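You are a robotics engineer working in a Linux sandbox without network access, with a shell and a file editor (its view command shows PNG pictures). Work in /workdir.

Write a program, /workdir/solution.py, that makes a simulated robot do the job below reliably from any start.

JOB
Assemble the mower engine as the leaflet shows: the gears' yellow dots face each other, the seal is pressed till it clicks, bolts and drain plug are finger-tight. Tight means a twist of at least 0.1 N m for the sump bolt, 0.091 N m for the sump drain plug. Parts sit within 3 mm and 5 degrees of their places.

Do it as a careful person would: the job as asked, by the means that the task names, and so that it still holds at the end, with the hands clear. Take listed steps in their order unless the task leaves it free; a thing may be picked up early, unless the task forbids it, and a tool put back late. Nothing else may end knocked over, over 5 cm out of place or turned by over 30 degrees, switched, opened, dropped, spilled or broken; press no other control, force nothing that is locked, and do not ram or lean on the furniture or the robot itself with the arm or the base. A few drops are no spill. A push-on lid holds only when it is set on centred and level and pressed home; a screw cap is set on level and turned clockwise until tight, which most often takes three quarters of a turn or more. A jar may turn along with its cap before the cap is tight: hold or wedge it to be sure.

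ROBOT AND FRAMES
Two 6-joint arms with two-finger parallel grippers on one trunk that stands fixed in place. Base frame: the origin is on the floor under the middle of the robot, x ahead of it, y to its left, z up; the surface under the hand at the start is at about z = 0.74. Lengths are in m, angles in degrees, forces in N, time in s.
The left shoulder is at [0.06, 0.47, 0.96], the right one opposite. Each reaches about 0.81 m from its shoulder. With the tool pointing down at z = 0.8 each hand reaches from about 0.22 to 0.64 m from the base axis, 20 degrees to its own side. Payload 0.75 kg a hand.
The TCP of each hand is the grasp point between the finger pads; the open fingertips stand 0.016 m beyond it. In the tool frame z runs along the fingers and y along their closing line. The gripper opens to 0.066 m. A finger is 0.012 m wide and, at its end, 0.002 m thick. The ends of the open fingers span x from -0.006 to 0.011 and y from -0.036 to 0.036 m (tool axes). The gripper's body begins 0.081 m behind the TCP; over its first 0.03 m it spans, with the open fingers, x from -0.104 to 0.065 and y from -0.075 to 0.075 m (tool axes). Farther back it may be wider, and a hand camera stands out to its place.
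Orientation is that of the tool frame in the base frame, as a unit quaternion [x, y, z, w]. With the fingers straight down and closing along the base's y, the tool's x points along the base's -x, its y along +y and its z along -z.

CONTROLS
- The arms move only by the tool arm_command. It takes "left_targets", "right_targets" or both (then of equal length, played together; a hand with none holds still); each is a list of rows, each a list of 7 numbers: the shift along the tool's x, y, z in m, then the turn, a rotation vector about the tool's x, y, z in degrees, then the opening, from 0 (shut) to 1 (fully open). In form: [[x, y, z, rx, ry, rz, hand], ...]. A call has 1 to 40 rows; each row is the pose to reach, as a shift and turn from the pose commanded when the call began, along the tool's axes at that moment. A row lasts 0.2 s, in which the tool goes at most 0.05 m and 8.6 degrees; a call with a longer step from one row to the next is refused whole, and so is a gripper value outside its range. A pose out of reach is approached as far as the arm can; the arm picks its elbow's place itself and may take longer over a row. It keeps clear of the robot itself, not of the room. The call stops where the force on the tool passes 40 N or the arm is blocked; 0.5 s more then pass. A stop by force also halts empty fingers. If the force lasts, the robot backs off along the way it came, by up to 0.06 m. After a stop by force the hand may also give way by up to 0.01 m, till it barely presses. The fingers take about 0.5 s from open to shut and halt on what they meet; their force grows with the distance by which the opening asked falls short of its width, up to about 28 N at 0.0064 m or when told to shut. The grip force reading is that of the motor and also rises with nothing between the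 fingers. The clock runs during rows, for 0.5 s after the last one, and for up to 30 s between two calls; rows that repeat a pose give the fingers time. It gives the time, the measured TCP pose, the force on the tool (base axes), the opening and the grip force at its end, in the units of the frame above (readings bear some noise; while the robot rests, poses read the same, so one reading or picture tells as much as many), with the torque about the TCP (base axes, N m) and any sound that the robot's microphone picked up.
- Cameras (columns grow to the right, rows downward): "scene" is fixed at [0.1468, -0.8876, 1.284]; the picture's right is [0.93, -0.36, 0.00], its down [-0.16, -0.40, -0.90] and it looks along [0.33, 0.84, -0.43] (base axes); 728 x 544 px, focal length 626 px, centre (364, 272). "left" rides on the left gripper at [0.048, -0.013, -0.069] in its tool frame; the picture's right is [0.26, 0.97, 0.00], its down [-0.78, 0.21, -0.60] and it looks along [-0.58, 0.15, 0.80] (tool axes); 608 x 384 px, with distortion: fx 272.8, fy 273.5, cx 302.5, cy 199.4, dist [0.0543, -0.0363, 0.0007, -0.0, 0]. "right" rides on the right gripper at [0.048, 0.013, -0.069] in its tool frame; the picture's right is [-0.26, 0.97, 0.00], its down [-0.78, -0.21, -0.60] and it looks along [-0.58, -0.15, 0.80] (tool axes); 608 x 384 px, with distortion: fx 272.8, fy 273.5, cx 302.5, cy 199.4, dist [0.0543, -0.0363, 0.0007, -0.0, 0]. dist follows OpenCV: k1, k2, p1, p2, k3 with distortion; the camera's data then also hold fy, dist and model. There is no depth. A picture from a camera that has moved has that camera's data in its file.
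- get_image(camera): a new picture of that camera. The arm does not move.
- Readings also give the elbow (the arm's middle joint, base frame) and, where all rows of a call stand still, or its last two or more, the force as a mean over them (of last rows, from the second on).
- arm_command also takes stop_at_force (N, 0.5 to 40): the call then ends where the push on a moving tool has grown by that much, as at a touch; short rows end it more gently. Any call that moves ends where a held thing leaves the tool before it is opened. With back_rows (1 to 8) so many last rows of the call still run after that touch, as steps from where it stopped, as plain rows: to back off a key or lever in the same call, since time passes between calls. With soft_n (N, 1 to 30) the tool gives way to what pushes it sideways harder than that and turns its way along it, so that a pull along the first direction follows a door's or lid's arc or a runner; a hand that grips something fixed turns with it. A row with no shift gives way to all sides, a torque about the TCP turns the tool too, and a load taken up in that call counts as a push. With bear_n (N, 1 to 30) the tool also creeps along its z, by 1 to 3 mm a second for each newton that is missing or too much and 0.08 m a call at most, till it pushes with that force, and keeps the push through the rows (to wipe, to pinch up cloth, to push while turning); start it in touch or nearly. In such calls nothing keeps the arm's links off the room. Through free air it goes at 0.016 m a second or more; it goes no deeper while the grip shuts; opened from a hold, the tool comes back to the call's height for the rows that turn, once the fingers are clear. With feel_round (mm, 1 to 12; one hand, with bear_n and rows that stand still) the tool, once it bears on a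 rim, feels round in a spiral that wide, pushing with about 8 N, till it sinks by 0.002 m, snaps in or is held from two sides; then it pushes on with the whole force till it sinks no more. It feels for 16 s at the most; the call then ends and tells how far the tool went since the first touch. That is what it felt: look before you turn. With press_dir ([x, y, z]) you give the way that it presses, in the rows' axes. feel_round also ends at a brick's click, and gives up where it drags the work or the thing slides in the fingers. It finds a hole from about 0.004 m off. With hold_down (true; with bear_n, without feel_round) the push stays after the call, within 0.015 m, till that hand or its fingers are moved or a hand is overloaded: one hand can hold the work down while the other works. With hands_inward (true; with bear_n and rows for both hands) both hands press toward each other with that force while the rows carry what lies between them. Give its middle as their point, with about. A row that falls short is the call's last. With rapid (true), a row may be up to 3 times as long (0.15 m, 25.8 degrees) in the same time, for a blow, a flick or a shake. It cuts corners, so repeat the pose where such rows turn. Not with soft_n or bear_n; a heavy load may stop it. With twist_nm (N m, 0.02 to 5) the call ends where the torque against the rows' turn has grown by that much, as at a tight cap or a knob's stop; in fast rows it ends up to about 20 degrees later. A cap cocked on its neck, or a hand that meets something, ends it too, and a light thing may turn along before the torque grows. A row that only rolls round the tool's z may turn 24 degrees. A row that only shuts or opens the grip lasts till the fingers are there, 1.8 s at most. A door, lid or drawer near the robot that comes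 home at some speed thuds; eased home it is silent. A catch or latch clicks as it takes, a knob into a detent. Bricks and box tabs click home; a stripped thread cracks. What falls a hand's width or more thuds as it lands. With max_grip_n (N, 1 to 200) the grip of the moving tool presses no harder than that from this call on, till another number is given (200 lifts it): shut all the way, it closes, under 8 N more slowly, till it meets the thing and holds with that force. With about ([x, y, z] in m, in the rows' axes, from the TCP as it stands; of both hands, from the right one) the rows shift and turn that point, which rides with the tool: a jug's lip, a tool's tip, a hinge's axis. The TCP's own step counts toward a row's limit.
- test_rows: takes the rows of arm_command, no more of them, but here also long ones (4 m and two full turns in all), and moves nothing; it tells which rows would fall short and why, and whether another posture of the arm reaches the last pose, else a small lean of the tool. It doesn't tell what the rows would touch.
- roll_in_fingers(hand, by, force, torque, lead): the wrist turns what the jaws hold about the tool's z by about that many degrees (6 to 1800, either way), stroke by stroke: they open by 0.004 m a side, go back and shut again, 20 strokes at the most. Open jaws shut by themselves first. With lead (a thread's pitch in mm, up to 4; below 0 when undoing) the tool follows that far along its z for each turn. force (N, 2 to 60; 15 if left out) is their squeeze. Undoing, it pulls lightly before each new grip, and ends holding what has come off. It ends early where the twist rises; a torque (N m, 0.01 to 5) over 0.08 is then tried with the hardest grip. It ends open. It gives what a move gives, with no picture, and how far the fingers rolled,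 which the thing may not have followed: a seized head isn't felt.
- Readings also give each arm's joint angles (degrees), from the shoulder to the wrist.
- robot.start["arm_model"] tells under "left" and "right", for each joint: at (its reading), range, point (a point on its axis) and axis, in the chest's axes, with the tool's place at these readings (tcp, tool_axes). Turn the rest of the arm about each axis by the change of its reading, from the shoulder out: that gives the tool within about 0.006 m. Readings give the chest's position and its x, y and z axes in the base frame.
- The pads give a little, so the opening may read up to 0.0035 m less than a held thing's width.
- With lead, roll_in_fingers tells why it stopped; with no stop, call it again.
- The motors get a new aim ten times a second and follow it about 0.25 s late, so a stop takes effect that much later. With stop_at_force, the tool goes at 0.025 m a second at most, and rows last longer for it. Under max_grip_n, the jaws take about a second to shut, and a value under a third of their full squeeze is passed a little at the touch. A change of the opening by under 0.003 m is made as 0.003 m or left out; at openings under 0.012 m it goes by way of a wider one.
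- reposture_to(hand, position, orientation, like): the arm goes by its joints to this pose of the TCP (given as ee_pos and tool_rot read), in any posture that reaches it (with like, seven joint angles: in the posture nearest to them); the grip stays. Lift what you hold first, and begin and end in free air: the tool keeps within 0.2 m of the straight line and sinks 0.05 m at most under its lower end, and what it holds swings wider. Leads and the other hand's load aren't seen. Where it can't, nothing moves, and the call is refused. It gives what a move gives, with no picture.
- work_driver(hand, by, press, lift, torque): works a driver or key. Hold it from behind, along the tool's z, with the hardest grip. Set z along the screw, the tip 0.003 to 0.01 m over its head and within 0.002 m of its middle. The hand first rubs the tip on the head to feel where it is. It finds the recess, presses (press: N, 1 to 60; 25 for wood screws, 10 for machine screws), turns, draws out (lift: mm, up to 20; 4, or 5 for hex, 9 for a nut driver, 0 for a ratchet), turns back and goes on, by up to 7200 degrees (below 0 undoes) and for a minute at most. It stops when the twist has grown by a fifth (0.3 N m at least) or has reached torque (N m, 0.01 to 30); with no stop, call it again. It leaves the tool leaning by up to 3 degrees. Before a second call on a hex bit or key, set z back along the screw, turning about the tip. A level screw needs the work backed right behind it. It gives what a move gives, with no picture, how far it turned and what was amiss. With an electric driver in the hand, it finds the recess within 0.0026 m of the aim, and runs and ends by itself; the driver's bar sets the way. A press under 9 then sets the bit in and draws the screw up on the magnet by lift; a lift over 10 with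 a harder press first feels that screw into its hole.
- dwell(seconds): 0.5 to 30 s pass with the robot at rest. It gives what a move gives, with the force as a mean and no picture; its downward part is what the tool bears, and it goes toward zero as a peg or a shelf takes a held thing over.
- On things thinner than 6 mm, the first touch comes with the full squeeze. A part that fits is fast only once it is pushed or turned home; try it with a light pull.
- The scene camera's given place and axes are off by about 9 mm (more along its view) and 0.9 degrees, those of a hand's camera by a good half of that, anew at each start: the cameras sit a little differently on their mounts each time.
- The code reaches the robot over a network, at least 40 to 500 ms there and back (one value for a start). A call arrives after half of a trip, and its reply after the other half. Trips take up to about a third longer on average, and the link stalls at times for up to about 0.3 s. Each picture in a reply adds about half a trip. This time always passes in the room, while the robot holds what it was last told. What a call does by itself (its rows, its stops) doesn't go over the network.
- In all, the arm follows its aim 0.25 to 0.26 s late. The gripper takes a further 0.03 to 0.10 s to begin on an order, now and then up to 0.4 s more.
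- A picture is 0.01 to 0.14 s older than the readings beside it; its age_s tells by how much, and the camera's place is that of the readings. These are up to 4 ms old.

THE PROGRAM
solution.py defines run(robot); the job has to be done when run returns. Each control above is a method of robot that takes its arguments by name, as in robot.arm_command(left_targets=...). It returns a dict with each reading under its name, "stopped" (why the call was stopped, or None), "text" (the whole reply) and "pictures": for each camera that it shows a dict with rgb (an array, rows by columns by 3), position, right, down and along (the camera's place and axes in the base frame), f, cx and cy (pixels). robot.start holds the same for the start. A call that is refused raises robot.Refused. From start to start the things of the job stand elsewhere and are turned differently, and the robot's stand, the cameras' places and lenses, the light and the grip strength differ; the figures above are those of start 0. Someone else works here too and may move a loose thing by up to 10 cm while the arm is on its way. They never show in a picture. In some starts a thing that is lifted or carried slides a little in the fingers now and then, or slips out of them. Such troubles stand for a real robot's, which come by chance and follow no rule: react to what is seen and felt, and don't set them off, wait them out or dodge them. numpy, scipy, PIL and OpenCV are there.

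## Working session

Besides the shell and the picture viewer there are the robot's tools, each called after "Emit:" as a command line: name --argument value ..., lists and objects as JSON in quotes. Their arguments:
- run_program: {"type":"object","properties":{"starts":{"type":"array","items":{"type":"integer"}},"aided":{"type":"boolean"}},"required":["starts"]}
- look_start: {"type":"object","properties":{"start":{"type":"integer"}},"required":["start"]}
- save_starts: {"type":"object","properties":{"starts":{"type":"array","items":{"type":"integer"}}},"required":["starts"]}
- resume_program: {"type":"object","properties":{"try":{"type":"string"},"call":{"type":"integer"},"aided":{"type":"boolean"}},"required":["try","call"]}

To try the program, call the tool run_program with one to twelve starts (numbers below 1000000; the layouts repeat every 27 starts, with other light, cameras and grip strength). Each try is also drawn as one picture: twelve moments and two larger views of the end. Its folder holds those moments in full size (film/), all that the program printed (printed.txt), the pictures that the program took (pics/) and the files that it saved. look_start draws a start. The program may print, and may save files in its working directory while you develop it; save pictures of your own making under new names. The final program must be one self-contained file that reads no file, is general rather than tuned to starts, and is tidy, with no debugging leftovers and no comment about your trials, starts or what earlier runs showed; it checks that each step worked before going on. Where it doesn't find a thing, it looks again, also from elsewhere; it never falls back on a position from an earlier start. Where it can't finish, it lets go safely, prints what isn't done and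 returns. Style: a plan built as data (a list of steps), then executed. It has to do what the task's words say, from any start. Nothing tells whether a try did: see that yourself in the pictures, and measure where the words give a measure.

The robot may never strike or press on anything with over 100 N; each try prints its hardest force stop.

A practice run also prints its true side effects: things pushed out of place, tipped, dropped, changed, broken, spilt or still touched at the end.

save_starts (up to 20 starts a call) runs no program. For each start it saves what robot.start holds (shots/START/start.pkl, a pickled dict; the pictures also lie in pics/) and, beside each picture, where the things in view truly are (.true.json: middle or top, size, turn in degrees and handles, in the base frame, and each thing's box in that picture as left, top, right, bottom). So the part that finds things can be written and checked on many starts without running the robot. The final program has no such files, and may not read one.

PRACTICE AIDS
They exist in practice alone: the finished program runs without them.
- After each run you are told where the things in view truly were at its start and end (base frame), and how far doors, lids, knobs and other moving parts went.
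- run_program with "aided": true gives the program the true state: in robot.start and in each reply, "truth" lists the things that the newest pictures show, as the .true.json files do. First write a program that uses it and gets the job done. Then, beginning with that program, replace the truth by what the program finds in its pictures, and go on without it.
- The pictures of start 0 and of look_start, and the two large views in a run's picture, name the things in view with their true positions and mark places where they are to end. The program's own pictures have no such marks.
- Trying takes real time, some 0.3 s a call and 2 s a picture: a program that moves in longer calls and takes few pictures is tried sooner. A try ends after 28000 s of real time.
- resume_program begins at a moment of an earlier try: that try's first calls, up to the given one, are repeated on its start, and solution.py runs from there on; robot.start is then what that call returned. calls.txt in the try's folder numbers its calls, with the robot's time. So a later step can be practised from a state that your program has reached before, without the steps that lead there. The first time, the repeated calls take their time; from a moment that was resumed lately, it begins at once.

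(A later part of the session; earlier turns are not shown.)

```bash
cd /workdir; cat dev/lg.sh; cat dev/src/j_shop.py
```

```text
#!/bin/bash
# lg.sh RUN [from-step [to-step]] [grep -v pattern]
awk -v a=${2:-0} -v b=${3:-99} '/=====/{s=($4=="end")?99:$4} s>=a&&s<=b' /workdir/runs/$1*/log.txt | grep -v "JOINTS ALLOW\|torque grew" | grep -v "${4:-zzzz}" | sed 's/-0\.0\([] ]\)/0\1/g; s/ 0\.0\([] ]\)/ 0\1/g; s/\[0\.0 /[0 /; s/^ *//; s/^\([0-9]*\) *[0-9]* /\1 /' | cut -c1-${W:-140}


# ---------------------------------------------------------------------------- the work

PAD = np.array([4, 0, 13]) * MM
SEEN = 0.62


def slacks(sideways, height, turn):
    """Weights for a nudge, from how much is allowed in mm and degrees."""
    return np.diag(1 / np.r_[np.array([sideways, sideways, height]) * MM, [turn * DEG] * 3])


class Load:
    """A thing in the fingers."""

    def __init__(self, arm, thing, hold, grip):
        self.arm, self.thing, self.hold, self.origin, self.score = arm, thing, hold, thing.T, 1.0
        inside = inverse(arm.tool) @ thing.T
        pinched = carry(inside, carry(grip, PAD))
        if not hold.roll:
            inside = turned(inside, righting(inside[:3, 2], unit(inside[:3, 2] * [1, 0, 1])), pinched)
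        if thing.kind in THREADED:
            inside = spun(inside, wrap(bearing(inside[1, :2]) - 90 * DEG, 60 * DEG))
        self.inside = shifted(inside, [0, -pinched[1], 0])

    @property
    def T(self):
        return self.arm.tool @ self.inside

    @property
    def grip(self):
        return inverse(self.inside)

    @property
    def lost(self):
        return self.score < 0.5 or self.arm.width < (0.75 * self.hold.width - 1.5) * MM

    def tool_for(self, T):
        return T @ self.grip

    def measure(self, others):
        """Looks how the thing lies in the fingers now, where it may have slid or swung."""
        view = self.arm.look()
        axes, pinch, own = view.tool[:3, :3], carry(view.tool, PAD), self.T[:3, 2]

        def drawn(T):
            thing, lever = self.thing.at(T), T[:3, 3] - pinch
            likely = np.vstack([freedom((0.7, 0.3, 0.5), (0.5, 2, 0), axes, lever), np.r_[np.cross(own, lever), own] * DEG])
            thing.T = refine(T, sightings(thing, [view], others, 8 * MM), likely, (5, 3, 2, 1.5, 1.5))
            return rate(thing, sightings(thing, [view], others), others), thing.T

        score, T = drawn(self.T)
        if score < 0.9 * self.score:
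            sights = sightings(self.thing.at(self.T), [view], others, 25 * MM)
            swings = [axes[:, 1] * a for a in range(-32, 33, 4)] + [own * a for a in range(-12, 13, 2) if self.thing.kind == 'gasket']
            slides = np.array([np.r_[axes @ [x, 0, z], 0, 0, 0] for x in range(-8, 9) for z in range(-4, 11)]) * MM
            other = drawn(search([turned(self.T, rot(swing * DEG), pinch) for swing in swings], sights, slides, 1.5 * MM)[0])
            note('slid?', score, other[0], gap(self.inside, inverse(view.tool) @ other[1]) / SCALE)  #dev
            score, T = other if other[0] > score + 0.1 else (score, T)
        note('measure', self.thing.kind, gap(self.inside, inverse(view.tool) @ T) / SCALE, score, self.arm.width / MM, view=view, things=[self.thing.at(T)])  #dev
        self.inside, self.score = inverse(view.tool) @ T, score
        if self.lost:
            raise Trouble('the %s is not in the fingers' % self.thing.kind)


class Shop:
    """The two arms and what is known of the things on the bench."""

    def __init__(self, robot):
        self.robot = robot
        self.arms = [Arm(robot, hand) for hand in ('left', 'right')]
        self.things, self.mounted, self.bench, self.load, self.surveys = [], [], None, None, 0

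    @property
    def loose(self):
        return [thing for thing in self.things if thing.kind not in FIXTURES and thing not in self.mounted]

    def others(self, without):
        return [thing for thing in self.things if thing is not without]

    def relief(self, without=None):
        return Relief(self.others(without))

    def place_of(self, step, height):
        for thing in self.things:
            if thing.kind == 'crankcase':
                return thing.T @ pose(np.r_[step.at, height] * MM, rot_z(step.turn))
        raise Trouble('the crankcase is not to be seen')

    # ------------------------------------------------------------------------ getting about

    def move(self, arm, goal):
        """Brings an arm to these readings by a way that is clear of everything."""
        load = self.load if self.load and self.load.arm is arm else None
        relief, points = self.relief(load and load.thing), hand_points(max(arm.width, arm.opening))
        if load:
            points = np.vstack([points, load.thing.at(load.inside).points(400)])

        def room(way):
            return relief.room(np.array([arm.tool_pose(q) for q in way]), points, 0.6, 12 * MM)

        def across(i, j, arch):
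            t = np.linspace(0, 1, int(np.abs((up[i] - down[j]) * [3, 3, 2, 1, 1, 0.7]).sum() / (5 * DEG)) + 3)[:, None]
            return up[i] + (down[j] - up[i]) * t - np.sin(np.pi * t) * np.eye(6)[1] * arch * 5 * DEG

        arm.resume()
        if arm.strained:
            self.draw_in()
        up, down = arm.ladder(arm.q), arm.ladder(goal)
        rungs = [range(room(ladder).argmax(), len(ladder), 2) for ladder in (up, down)]
        best = -1.0, None
        for choice in sorted(itertools.product(*rungs, (0, 1, 2, 4)), key=lambda c: c[0] + c[1] + 2.5 * c[2]):
            best = max(best, (room(across(*choice)).min(), choice))
            if best[0] > 11 * MM:
                break
        note('move', arm.hand, best) if best[0] < 11 * MM else 0  #dev
        if best[0] < 2 * MM:
            raise Trouble('there is no clear way for the %s arm' % arm.hand)
        i, j, _ = best[1]
        legs = (up[:i + 1], 0.55), (across(*best[1]), 1.0), (down[j::-1], 0.55)
        if not arm.follow([q for way, pace in legs if len(way) > 1 for q in arm.paced(way, pace)] + [goal]):
            raise Trouble('the %s arm was stopped on its way' % arm.hand)

    def draw_in(self):
        """Hauls the load toward the shoulder, high enough to pass over what is in the way."""
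        arm, relief = self.load.arm, self.relief(self.load.thing)
        inward, points = unit((arm.chain.shoulder - arm.tool[:3, 3]) * [1, 1, 0]), self.load.thing.at(self.load.inside).points()
        for rise in np.arange(30, 150, 10) * MM:
            way = np.array([shifted(arm.tool, UP * rise + inward * step * MM) for step in range(-10, 120, 10)])
            if relief.room(way, points, 0.6, 12 * MM).min() > 11 * MM:
                break
        arm.haul(shifted(arm.tool, UP * rise))

    def travel(self, arm, T):
        """Brings a tool to a pose, with the other arm out of the way."""
        goal = arm.joints_for(T)
        if goal is None:
            raise Trouble('the %s arm does not reach' % arm.hand)
        self.park([other for other in self.arms if other is not arm])
        self.move(arm, goal)

    def park(self, arms):
        for arm in sorted(arms, key=lambda arm: -arm.side * arm.tool[1, 3]):
            if np.abs(arm.q - station(arm, *PARK))[:5].max() > 5 * DEG:
                self.move(arm, station(arm, *PARK))

    # ------------------------------------------------------------------------ looking

    def survey(self):
        """Pictures of the whole bench from both hands, each time from other places."""
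        aside = np.array([3, 0, 0, 0, 0, 12]) * DEG * (0, 1, -1, 2, -2)[self.surveys % 5]
        views, self.surveys = [], self.surveys + 1
        self.park(self.arms)
        for arm in self.arms:
            arm.opening = OPEN
            for place in SURVEY:
                self.move(arm, np.clip(station(arm, *place) + aside, Chain.LOW, Chain.HIGH))
                views.append(arm.look())
            self.park([arm])
        return views

    def get_ready(self):
        views = self.survey()
        if calibrate(self.arms, views) > 0.5 * MM:
            views += self.survey()
            calibrate(self.arms, views)
        for arm in self.arms:
            find_fingertips(arm, views)
        self.things, self.bench = find_all(views, EVERYTHING, [])
        keep(self, views)  #dev

    def take_stock(self):
        """Looks the bench over again, and seeks the things that are not where they were."""
        views = self.survey()
        for thing in self.loose:
            seen = fit(thing, views, self.things)
            note('stock', thing.kind, thing.middle, seen.score) if seen.score < 0.9 else 0  #dev
            if seen.score > 0.8:
                thing.T = seen.T
            else:
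                self.things.remove(thing)
        missing = Counter(EVERYTHING) - Counter(thing.kind for thing in self.things)
        found = find_all(views, list(missing.elements()), self.things, self.bench)[0]
        note('found', *[(t.kind, t.middle / MM, float(lean(t.T) / DEG), t.score) for t in found])  #dev
        self.things += found
        keep(self, views)  #dev

    def recognise(self, arm, thing):
        """Looks whether a thing is still about where it was, and notes more exactly where."""
        view = arm.look()
        seen = fit(thing, [view], self.things, 3 * MM, respin=False)
        if seen.score < 0.85:
            other = fit(thing, [view], self.things, 12 * MM)
            seen = other if other.score > seen.score + 0.1 else seen
        note('recognise', thing.kind, gap(thing.T, seen.T) / SCALE, seen.score, view=view, things=[seen])  #dev
        if seen.score < SEEN:
            raise Trouble('the %s is not where it was' % thing.kind)
        thing.T = seen.T

    def gauge(self, arm, thing):
        """Looks where along its axis a thing has ended, and how it is turned; says whether it shows at all."""
        view, looks, others = arm.look(), LOOKS[thing.kind], self.others(thing)
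        turns = np.arange(0, 60 if thing.kind in THREADED else 1, 10) * DEG
        steps, fits = lattice(0.5 * MM, 0.5 * MM, np.arange(-3, 4) * MM), []
        for rise in np.arange(0, 25, 6) * MM:
            seen = thing.at(shifted(thing.T, UP * rise))
            sights = sightings(seen, [view], others, 6 * MM)
            seen.T = search([spun(seen.T, turn) for turn in turns], sights, steps, MM)[0]
            if looks.dot:
                facing, dotted = face_dot(seen, sights, others)
                seen.T = facing if dotted else seen.T
            seen.T = refine(seen.T, sights, freedom((0.3, 0.3, 2), (0.3, 0.3, 2 * bool(looks.repeats))))
            fits.append((rate(seen, sightings(seen, [view], others), others) - rise / (150 * MM), seen.T))
        score, T = max(fits, key=lambda option: option[0])
        note('gauge', thing.kind, gap(thing.T, T) / SCALE, score, view=view, things=[thing.at(T)])  #dev
        if score > SEEN:
            thing.T = T
        return score > SEEN

    # ------------------------------------------------------------------------ handling

    def close_on(self, thing, pick):
        """From right above, goes down to a thing and grips it."""
        arm, tool = pick.arm, thing.T @ pick.grip
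        near = shifted(tool, UP * np.clip(thing.points()[:, 2].max() - carry(tool, PAD)[2] + 5 * MM, 8 * MM, 22 * MM))
        arm.glide(near)
        arm.settle(near, carry(near, PAD), slacks(1.0, 1.5, 1.5), 4)
        arm.glide(tool, 0.03)
        left = arm.settle(tool, carry(tool, PAD), slacks(1.0, 0.7, 1.5), 3)
        note('at grip', gap(arm.tool, tool) / SCALE, left)  #dev
        self.recognise(arm, thing)
        if norm(carry(thing.T @ pick.grip, PAD) - carry(tool, PAD)) > 4 * MM:
            raise Trouble('the %s has moved under the fingers' % thing.kind)
        arm.grip(GENTLE.get(thing.kind, 0.0))
        arm.burden = BURDENS.get(thing.kind, 0.0)
        self.load = Load(arm, thing, pick.hold, squared(pick.grip, pick.hold))
        note('shut', arm.width / MM, arm.reply[arm.hand + '_finger_force'], gap(inverse(pick.grip), self.load.inside) / SCALE)  #dev

    def take(self, thing, pick):
        arm, relief = pick.arm, self.relief(thing)
        widths = np.minimum(pick.hold.across * MM + np.array([14, 10, 6]) * MM, OPEN)
        _, arm.opening = cheapest((awkwardness(arm, thing.T @ pick.grip[None], HOVER, relief, w)[0] - w / (8 * MM), w) for w in widths)
        self.travel(arm, shifted(thing.T @ pick.grip, UP * HOVER))
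        self.recognise(arm, thing)
        self.close_on(thing, pick)
        if arm.strained:
            self.draw_in()
        else:
            arm.glide(shifted(arm.tool, UP * HOVER))
        self.load.measure(self.others(thing))

    def let_go(self, rise):
        load, arm = self.load, self.load.arm
        arm.relax()
        load.thing.T, self.load, arm.burden = load.T, None, 0.0
        arm.grip(min((load.hold.across + 5) * MM, OPEN))
        arm.glide(shifted(arm.tool, UP * rise))

    def put_down(self, T):
        load, arm = self.load, self.load.arm
        self.travel(arm, shifted(load.tool_for(T), UP * HOVER))
        load.measure(self.others(load.thing))
        arm.glide(shifted(load.tool_for(T), UP * 6 * MM))
        arm.settle(shifted(load.tool_for(T), UP * 6 * MM), T[:3, 3], slacks(1.5, 2, 1), 3)
        arm.glide(shifted(load.tool_for(T), UP * -1 * MM), 0.02, free=False)
        note('down', gap(load.T, T) / SCALE)  #dev
        self.let_go(HOVER)
        load.thing.T = pose([*load.thing.T[:2, 3], T[2, 3]], T[:3, :3])
        self.recognise(arm, load.thing)

    def uncover(self, thing):
        """Lays aside what lies on a thing."""
        for other in self.loose:
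            resting = other.at(shifted(other.T, -UP * 2 * MM))
            if other.middle[2] > thing.middle[2] + MM and overlap(thing, [resting]) > 0.1:
                routes = Routes(self, next(step for step in PLAN if step.kind == other.kind), other)
                self.take(other, routes.easiest())
                self.put_down(routes.spot_for(self.load))

    def fetch(self, step):
        """Takes a part for this step, with stops on the bench if need be; returns its pose for letting go."""
        parts = [thing for thing in self.loose if thing.kind == step.kind]
        if not parts:
            raise Trouble('the %s is not to be seen' % step.kind)
        for thing in parts:
            self.uncover(thing)
        for detour in DETOUR * np.array([1, 4, 8, 100]):
            options = [Routes(self, step, thing) for thing in parts]
            pick, routes = min(((routes.best_pick(detour), routes) for routes in options), key=lambda option: option[0].cost)
            note('pick', step.kind, pick.arm.hand, pick.cost, pick.hold, float(np.arccos(-(routes.thing.T @ pick.grip)[2, 2]) / DEG))  #dev
            if not np.isfinite(pick.cost):
                break
            self.take(routes.thing, pick)
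            cost, goal = routes.seating(pick.arm, self.load.grip, pick.hold)
            onward, spot = routes.stopover(pick.arm, self.load.grip, pick.hold) if cost > routes.least + detour else (np.inf, None)
            if onward + detour < cost:
                self.put_down(spot)
                parts = [routes.thing]
            elif np.isfinite(cost):
                return goal
            else:
                break
        raise Trouble('no hand can bring the %s to its place' % step.kind)

    # ------------------------------------------------------------------------ fitting

    def mount(self, step):
        goal = self.fetch(step)
        arm, thing, hold = self.load.arm, self.load.thing, self.load.hold
        rise = max(HOVER, (step.mouths[0] - step.release + 12) * MM)
        Insertion(self, step, goal).enter()
        for _ in range(3):
            Insertion(self, step, goal).bottom()
            grip, spin = self.load.grip, bearing((inverse(goal) @ self.load.T)[:, 0])
            self.let_go(rise)
            thing.T = spun(shifted(goal, UP * (step.seat - step.release) * MM), spin)
            if not self.gauge(arm, thing):
                raise Trouble('the %s does not show in its place' % step.kind)
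            miss = gap(goal, thing.T)
            if miss[2] < 2.2 * MM and (abs(miss[5]) < 3 * DEG or step.kind not in KEYED):
                thing.T = shifted(thing.T, goal[:3, 3] + UP * (step.seat - step.release) * MM - thing.T[:3, 3])
                return self.mounted.append(thing)
            self.close_on(thing, Pick(0, arm, hold, grip))
        raise Trouble('the %s does not go home' % step.kind)

    def stand_over(self, point, tip, opening, swing, without):
        """Brings this point of a hand over a point, as upright as it reaches; returns the arm and the pose there."""
        relief, options = self.relief(without), []
        for arm in self.arms:
            outward = bearing(point - arm.chain.shoulder)
            for slant, turn in [(0, turn) for turn in range(-90, 91, 15)] + [(slant, 0) for slant in range(2, 31, 2)]:
                tool = pose(point, tool_axes(outward + turn * DEG, slant * DEG)) @ pose(-tip)
                sweep = np.array([spun(tool, angle) for angle in (-swing, 0, swing)])
                options.append((awkwardness(arm, sweep, HOVER, relief, opening).max() + slant / 4 + abs(turn) / 90, arm, tool))
        cost, arm, tool = cheapest(options)
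        note('stand', arm.hand, cost, float(np.arccos(-tool[2, 2]) / DEG))  #dev
        if not np.isfinite(cost):
            raise Trouble('no hand reaches the %s' % without.kind)
        arm.opening = opening
        self.travel(arm, shifted(tool, UP * HOVER))
        return arm, tool

    def screw(self, step, thing):
        """Turns a hexagon clockwise, stroke by stroke, till the wrist twice in a row feels it tight."""
        hold, seat, tip = HOLDS[step.kind][0], self.place_of(step, step.seat), np.array([0, 0, 11 * MM])
        opening = (hold.across + 7) * MM
        arm, home = self.stand_over(carry(seat, UP * (hold.floor + 5.5) * MM), tip, opening, 60 * DEG, thing)
        stroke = (120 if home[2, 2] < -np.cos(7 * DEG) else 60) * DEG
        thing.T = seat
        height = (thing.T[2, 3] - seat[2, 3]) if self.gauge(arm, thing) else (step.release - step.seat - 2) * MM
        arm.glide(spun(shifted(home, UP * (height + 14 * MM)), -stroke / 2))
        tight = 0
        for count in range(int(10 * 360 * DEG / stroke)):
            tool = spun(shifted(home, UP * max(height - THREAD * count * stroke / (360 * DEG), 0)), -stroke / 2)
            if count == 0 or not arm.sure:
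                arm.resume()
                arm.glide(tool, 0.03)
            arm.settle(tool, carry(tool, tip), slacks(1.6, 1.5, 4), 3)
            before = arm.q[5]
            tight = 0 if arm.roll(stroke, 0.0, twist_nm=0.15) else tight + 1
            note('stroke', count, (arm.q[5] - before) / DEG, arm.width / MM, gap(arm.tool, tool)[:3] / MM, arm.force) if tight or count % 6 == 0 else 0  #dev
            if tight:
                arm.grip(opening)
            else:
                arm.roll(-stroke, opening)
            if tight == 2:
                break
        arm.resume()
        arm.glide(shifted(home, UP * HOVER))
        thing.T = seat
        if tight < 2 or (self.gauge(arm, thing) and thing.T[2, 3] > seat[2, 3] + 2.2 * MM):
            raise Trouble('the %s does not get tight' % step.kind)

    def press(self, step, thing):
        """Presses a ring home with a fingertip on each side of the crank."""
        thing.T = self.place_of(step, step.seat)
        top, tip = carry(thing.T, UP * thing.shape.high[2]), np.array([4, 0, 15]) * MM
        arm, home = self.stand_over(top, tip, 27 * MM, 0.0, thing)
        for height in (HOVER, (step.release - step.seat + 4) * MM):
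            arm.glide(shifted(home, UP * height), 0.03)
            arm.settle(shifted(home, UP * height), top + UP * height, slacks(0.7, 1.5, 1), 5)
        clicked = False
        for force in (6, 12, 18, 24, 30, 36, 42, 48):
            arm.bear(shifted(home, UP * (arm.tool[2, 3] - home[2, 3])), -UP * force)
            clicked = 'click' in arm.reply['text']
            note('press', force, gap(home, arm.tool) / SCALE, arm.force, clicked)  #dev
            if clicked:
                break
        arm.relax()
        arm.glide(shifted(home, UP * (HOVER + 10 * MM)))
        self.gauge(arm, thing)
        if not clicked:
            raise Trouble('the %s does not click' % step.kind)

    # ------------------------------------------------------------------------ the job

    def free_hands(self):
        """Puts back what a hand still holds."""
        if self.load and not self.load.lost:
            self.put_down(self.load.origin)
        self.load = None
        for arm in self.arms:
            arm.burden = 0.0

    def carry_out(self, number, step):
        for attempt in range(ATTEMPTS):
            try:
                if attempt:
                    self.free_hands()
                    if len(self.mounted) == number:
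                        self.take_stock()
                if len(self.mounted) == number:
                    self.mount(step)
                return step.finish and getattr(self, step.finish)(step, self.mounted[number])
            except Trouble as trouble:
                note('TROUBLE', trouble)  #dev
                print('Trouble: %s.' % trouble)
        raise Trouble('the %s could not be fitted' % step.kind)


class Insertion:
    """Leads the load down its axis to the pose for letting go."""

    def __init__(self, shop, step, goal):
        self.load, self.arm, self.step, self.goal, self.shop = shop.load, shop.load.arm, step, goal, shop
        self.offset = np.zeros(3)

    def part_at(self, height):
        return shifted(self.goal, UP * (height - self.step.release) * MM + self.offset)

    def tool_at(self, height):
        return self.load.tool_for(self.part_at(height))

    @property
    def height(self):
        return (self.load.T[2, 3] - self.goal[2, 3]) / MM + self.step.release

    def push(self, to, most):
        """Leans on the part, harder whenever it sinks no more; says whether it got down to this height."""
        for force in np.arange(12, most + 1, 6):
            before = np.inf
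            while to < self.height < before - 0.5:
                before = self.height
                self.arm.bear(self.tool_at(self.height), -UP * force)
                note('bear', force, self.height - self.step.release, gap(self.arm.tool, self.tool_at(self.height)) / SCALE, self.arm.force)  #dev
        return self.height <= to

    def sink(self, to, force):
        to = max(to, self.step.release + 1)
        if self.height > to:
            self.arm.glide(self.tool_at(to - 4), 0.012, free=False)
            note('sunk', self.height - to, gap(self.arm.tool, self.tool_at(self.height)) / SCALE, self.arm.force)  #dev
        return self.push(to, force)

    def caught(self):
        """A part that is let go at the mouth of its thread has to withstand a light pull."""
        if self.step.release < self.step.mouths[-1]:
            return True
        before = self.height
        self.arm.glide(self.tool_at(before + 5), 0.02, free=False)
        note('pulled', self.height - before, self.arm.force)  #dev
        return self.height < before + 2.5

    def enter(self):
        arm, step, others = self.arm, self.step, self.shop.others(self.load.thing)
        self.shop.travel(arm, self.tool_at(step.mouths[0] + 12))
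        self.load.measure(others)
        for mouth in step.mouths:
            for attempt in range(8):
                self.offset = level(attempt * 137.5 * DEG) * np.sqrt(max(attempt - 1, 0)) * 0.6 * MM
                arm.glide(self.tool_at(mouth + 3), 0.03)
                if attempt:
                    self.load.measure(others)
                left = arm.settle(self.tool_at(mouth + 3), self.part_at(mouth + 3)[:3, 3], slacks(0.5, 1.5, 1.0), 6)
                note('over mouth', gap(arm.tool, self.tool_at(mouth + 3)) / SCALE, left, view=arm.look(), things=[self.load.thing.at(self.load.T)])  #dev
                if self.sink(mouth - 4, min(step.force, 18 + 6 * attempt)) and self.sink(mouth - 12, step.force) and self.caught():
                    break
            else:
                raise Trouble('the %s does not go in' % step.kind)

    def bottom(self):
        if self.height > self.step.release + 1 or abs(gap(self.load.T, self.goal)[5]) > 1.5 * DEG:
            self.arm.glide(self.tool_at(self.step.release - 3), 0.03, free=False)
        self.push(self.step.release + 0.5, self.step.force)
        note('seated', self.height - self.step.release, gap(self.arm.tool, self.tool_at(self.height)) / SCALE, self.arm.force, view=self.arm.look(), things=[self.load.thing.at(self.load.T)])  #dev
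        if self.load.lost:
            raise Trouble('the %s has left the fingers' % self.step.kind)


def run(robot):
    shop, done = Shop(robot), 0
    try:
        shop.get_ready()
        for number, step in enumerate(PLAN):
            shop.carry_out(number, step)
            done += 1
    except (Trouble, robot.Refused) as trouble:
        print('Stopped, as %s. Not done: %s.' % (trouble, ', '.join(step.kind for step in PLAN[done:])))
    shop.free_hands()
    shop.park(shop.arms)
```

```bash
cd /workdir; wc -l runs/036_start4/log.txt; cut -c1-220 runs/036_start4/log.txt | head -120
```

```text
90 runs/036_start4/log.txt
 798     0 ===== 14 plug
 798     0 pick plug right 0.83 H(11.2,0,0) 0.00
 800  1252 recognise plug [-0.1 -0.0 -0.0 0.0 0.0 -1.3] 1.38 #1
 808  1260 at grip [-2.2 -1.3 -5.0 0.1 0.1 0.1] 7.50
 809  1260 recognise plug [0.3 -0.1 -0.1 0.0 0.0 0.1] 1.31 #2
 810  1261 shut 14.80 32.90 [0.6 0.0 5.2 0.0 0.2 6.0]
 812  1262 measure plug [0.2 -0.5 -0.3 0.2 0.3 -0.5] 1.02 15.10 #3
 814  1267 measure plug [0.3 -0.1 -0.2 0.2 1.0 0.2] 1.18 15.10 #4
 821  1272 over mouth [0.1 -0.3 -0.6 0.1 -0.3 0.1] 0.92 #5
 822  1274 sunk -1.28 [0.5 0.2 -0.0 0.4 -0.3 -0.1] [-1.1 -1.3 13.5]
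 823  1275 pulled 4.94 [1.0 1.0 -2.3]
 825  1276 measure plug [0.0 0.4 -0.1 -0.0 0.5 0.2] 1.14 14.80 #6
 830  1280 over mouth [-0.5 0.1 -0.0 -0.2 -0.2 0.2] 0.78 #7
 831  1281 sunk 0.02 [0.5 -0.7 0.0 -0.1 -0.1 -0.0] [-2.2 -2.0 9.7]
 833  1282 measure plug [0.3 0.2 0.1 -0.0 0.8 0.4] 1.13 14.80 #8
 840  1287 over mouth [0.8 -1.1 0.4 0.1 0.6 -0.0] 2.40 #9
 841  1289 sunk -0.03 [0.4 -1.3 -0.0 -0.1 0.4 -0.1] [-1.6 -3.8 7.7]
 842  1290 pulled 4.05 [0.6 0.7 -4.0]
 844  1291 measure plug [-0.4 -0.4 -0.2 0.2 -0.2 0.0] 1.08 14.80 #10
 851  1296 over mouth [1.2 -0.5 0.1 0.5 0.4 0.1] 2.11 #11
 852  1298 sunk -0.17 [1.1 -0.3 -0.0 0.0 0.3 -0.2] [-2.0 -1.8 14.0]
 853  1299 pulled 2.93 [-0.3 0.7 -3.3]
 855  1300 measure plug [-0.1 0.3 0.0 -0.1 1.2 0.3] 1.10 14.80 #12
 862  1305 over mouth [-0.2 -0.1 0.1 -0.8 -0.2 -0.2] 1.35 #13
 863  1306 sunk -0.10 [-0.7 -0.8 0.0 -0.6 0.4 -0.2] [-0.2 0.0 8.6]
 864  1308 pulled 5.57 [-0.2 -0.5 -4.0]
 866  1308 measure plug [0.0 0.0 0.0 -0.1 0.3 -0.1] 1.10 14.80 #14
 873  1314 over mouth [1.2 -0.7 0.1 0.1 0.7 -0.1] 2.19 #15
 874  1315 sunk 0.73 [0.8 -0.6 0.0 -0.2 0.3 -0.3] [-1.3 -1.5 11.0]
 876  1316 measure plug [0.7 -0.1 -0.2 -0.0 0.3 -0.4] 1.01 14.80 #16
 877  1316 over mouth [-0.3 0.2 0.6 -0.2 -0.1 -0.6] 0.82 #17
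 878  1318 sunk 0.78 [-0.1 0.9 0.0 -0.1 0.0 -0.0] [-6.1 -7.4 8.8]
 880  1319 measure plug [-0.0 0.0 -0.0 0.0 -0.4 0.2] 1.07 14.80 #18
 887  1324 over mouth [0.3 -1.2 -0.7 0.2 0.1 -0.1] 2.32 #19
 888  1326 sunk 0.84 [-0.5 -1.7 -0.0 -0.1 0.2 -0.1] [-0.7 -1.3 11.9]
 888  1326 TROUBLE the plug does not go in
 890  1330 measure plug [0.3 0.2 0.3 0.0 -0.4 0.3] 1.00 14.80 #20
 894  1334 down [-0.5 -1.6 -2.0 -0.2 0.3 0.1]
 898  1338 recognise plug [0.7 -0.9 0.0 0.0 0.0 0.6] 1.37 #21
 969  1475 found
 969  1475 pick plug right 0.76 H(11.2,0,0) 0.00
 971  1480 recognise plug [0.3 -0.2 0.1 0.0 0.0 0.0] 1.35 #22
 977  1487 at grip [-0.7 0.4 0.3 -0.1 0.2 0.2] 0.94
 978  1487 recognise plug [-0.1 0.2 -0.1 0.0 0.0 0.6] 1.25 #23
 979  1488 shut 19.50 33.10 [0.3 0.0 -1.5 -0.0 -0.2 6.0]
 981  1490 measure plug [0.6 -0.1 -0.2 -0.0 0.7 -0.4] 0.98 19.50 #24
 983  1494 measure plug [0.0 -0.1 -0.1 -0.1 -0.2 -1.0] 1.14 19.50 #25
 988  1498 over mouth [-0.1 -0.2 0.4 -0.0 -0.1 -0.3] 0.54 #26
 989  1499 sunk 0.45 [0.2 0.2 0.0 -0.1 -0.2 -0.2] [-2.5 -2.3 16.2]
 991  1500 measure plug [0.8 0.3 0.7 -0.0 0.6 0.5] 1.15 14.80 #27
 998  1505 over mouth [1.0 -0.3 1.2 -0.1 0.2 0.0] 2.09 #28
 999  1507 sunk -0.16 [0.3 -0.2 0.0 -0.3 0.1 -0.1] [-1.7 -0.6 12.6]
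1000  1508 pulled 1.66 [1.6 1.6 -17.7]
1002  1509 seated 2.07 [0.1 0.1 0.0 -0.1 -0.0 -0.1] [-3.5 -4.6 11.1] #29
1006  1513 gauge plug [-0.2 -0.5 7.3 0.0 -0.0 0.0] 1.28 #30
1006  1513 stand right 0.04 0.00
1008  1518 gauge plug [-0.2 -0.0 8.8 -0.1 0.0 -0.5] 1.29 #31
1012  1528 stroke 0 119.71 14.80 [0.3 -0.0 -0.4] [2.4 2.0 0.3]
1026  1560 stroke 6 119.73 14.80 [1.0 -0.2 -0.1] [-0.5 0.4 -0.3]
1040  1593 stroke 12 119.58 14.80 [-0.1 0.1 0.2] [0.6 0.1 -0.2]
1051  1620 stroke 17 34.98 14.80 [1.4 2.6 1.4] [0.3 -0.6 1.6]
1056  1630 stroke 18 33.68 15.10 [1.0 0.7 0.1] [0.9 0.9 1.1]
1060  1634 gauge plug [0.0 -0.0 -0.2 -0.0 0.1 21.7] 1.26 #32
1060  1634 ===== 15 seal
1060  1634 pick seal right 1.67 H(2.5,0,0) 0.00
1062  1639 recognise seal [-0.5 -0.1 0.2 0.0 0.0 0.0] 1.03 #33
1067  1644 at grip [-0.1 -0.2 -0.2 -0.5 -0.2 -0.1] 0.54
1068  1644 recognise seal [-0.5 -0.1 -0.3 0.0 0.0 0.0] 0.98 #34
1069  1645 shut 17.70 33.10 [-0.6 -0.0 0.7 -0.0 -0.0 0.2]
1071  1647 slid? 0.37 0.47 [-7.7 0.1 10.1 -0.1 -7.0 -0.1]
1071  1647 measure seal [-0.1 0.0 0.1 0.0 0.1 0.0] 0.37 17.70 #35
1071  1647 TROUBLE the seal is not in the fingers
1108  1722 HEARD thud, thud, thud
1142  1782 stock seal [0.3 -0.2 0.7] 0.08
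1142  1782 found
1142  1782 TROUBLE the seal is not to be seen
1212  1917 found
1212  1917 TROUBLE the seal is not to be seen
1282  2053 found
1282  2053 TROUBLE the seal is not to be seen
1352  2187 found
1352  2187 TROUBLE the seal is not to be seen
1352  2187 FAIL Traceback (most recent call last):
  File "/workdir/dev/lib.py", line 112, in drive
    try: S.carry_out(i,PLAN[i])
         ~~~~~~~~~~~^^^^^^^^^^^
  File "/workdir/dev/src/j_shop.py", line 419, in carry_out
    raise Trouble('the %s could not be fitted' % step.kind)
lib.Trouble: the seal could not be fitted
```

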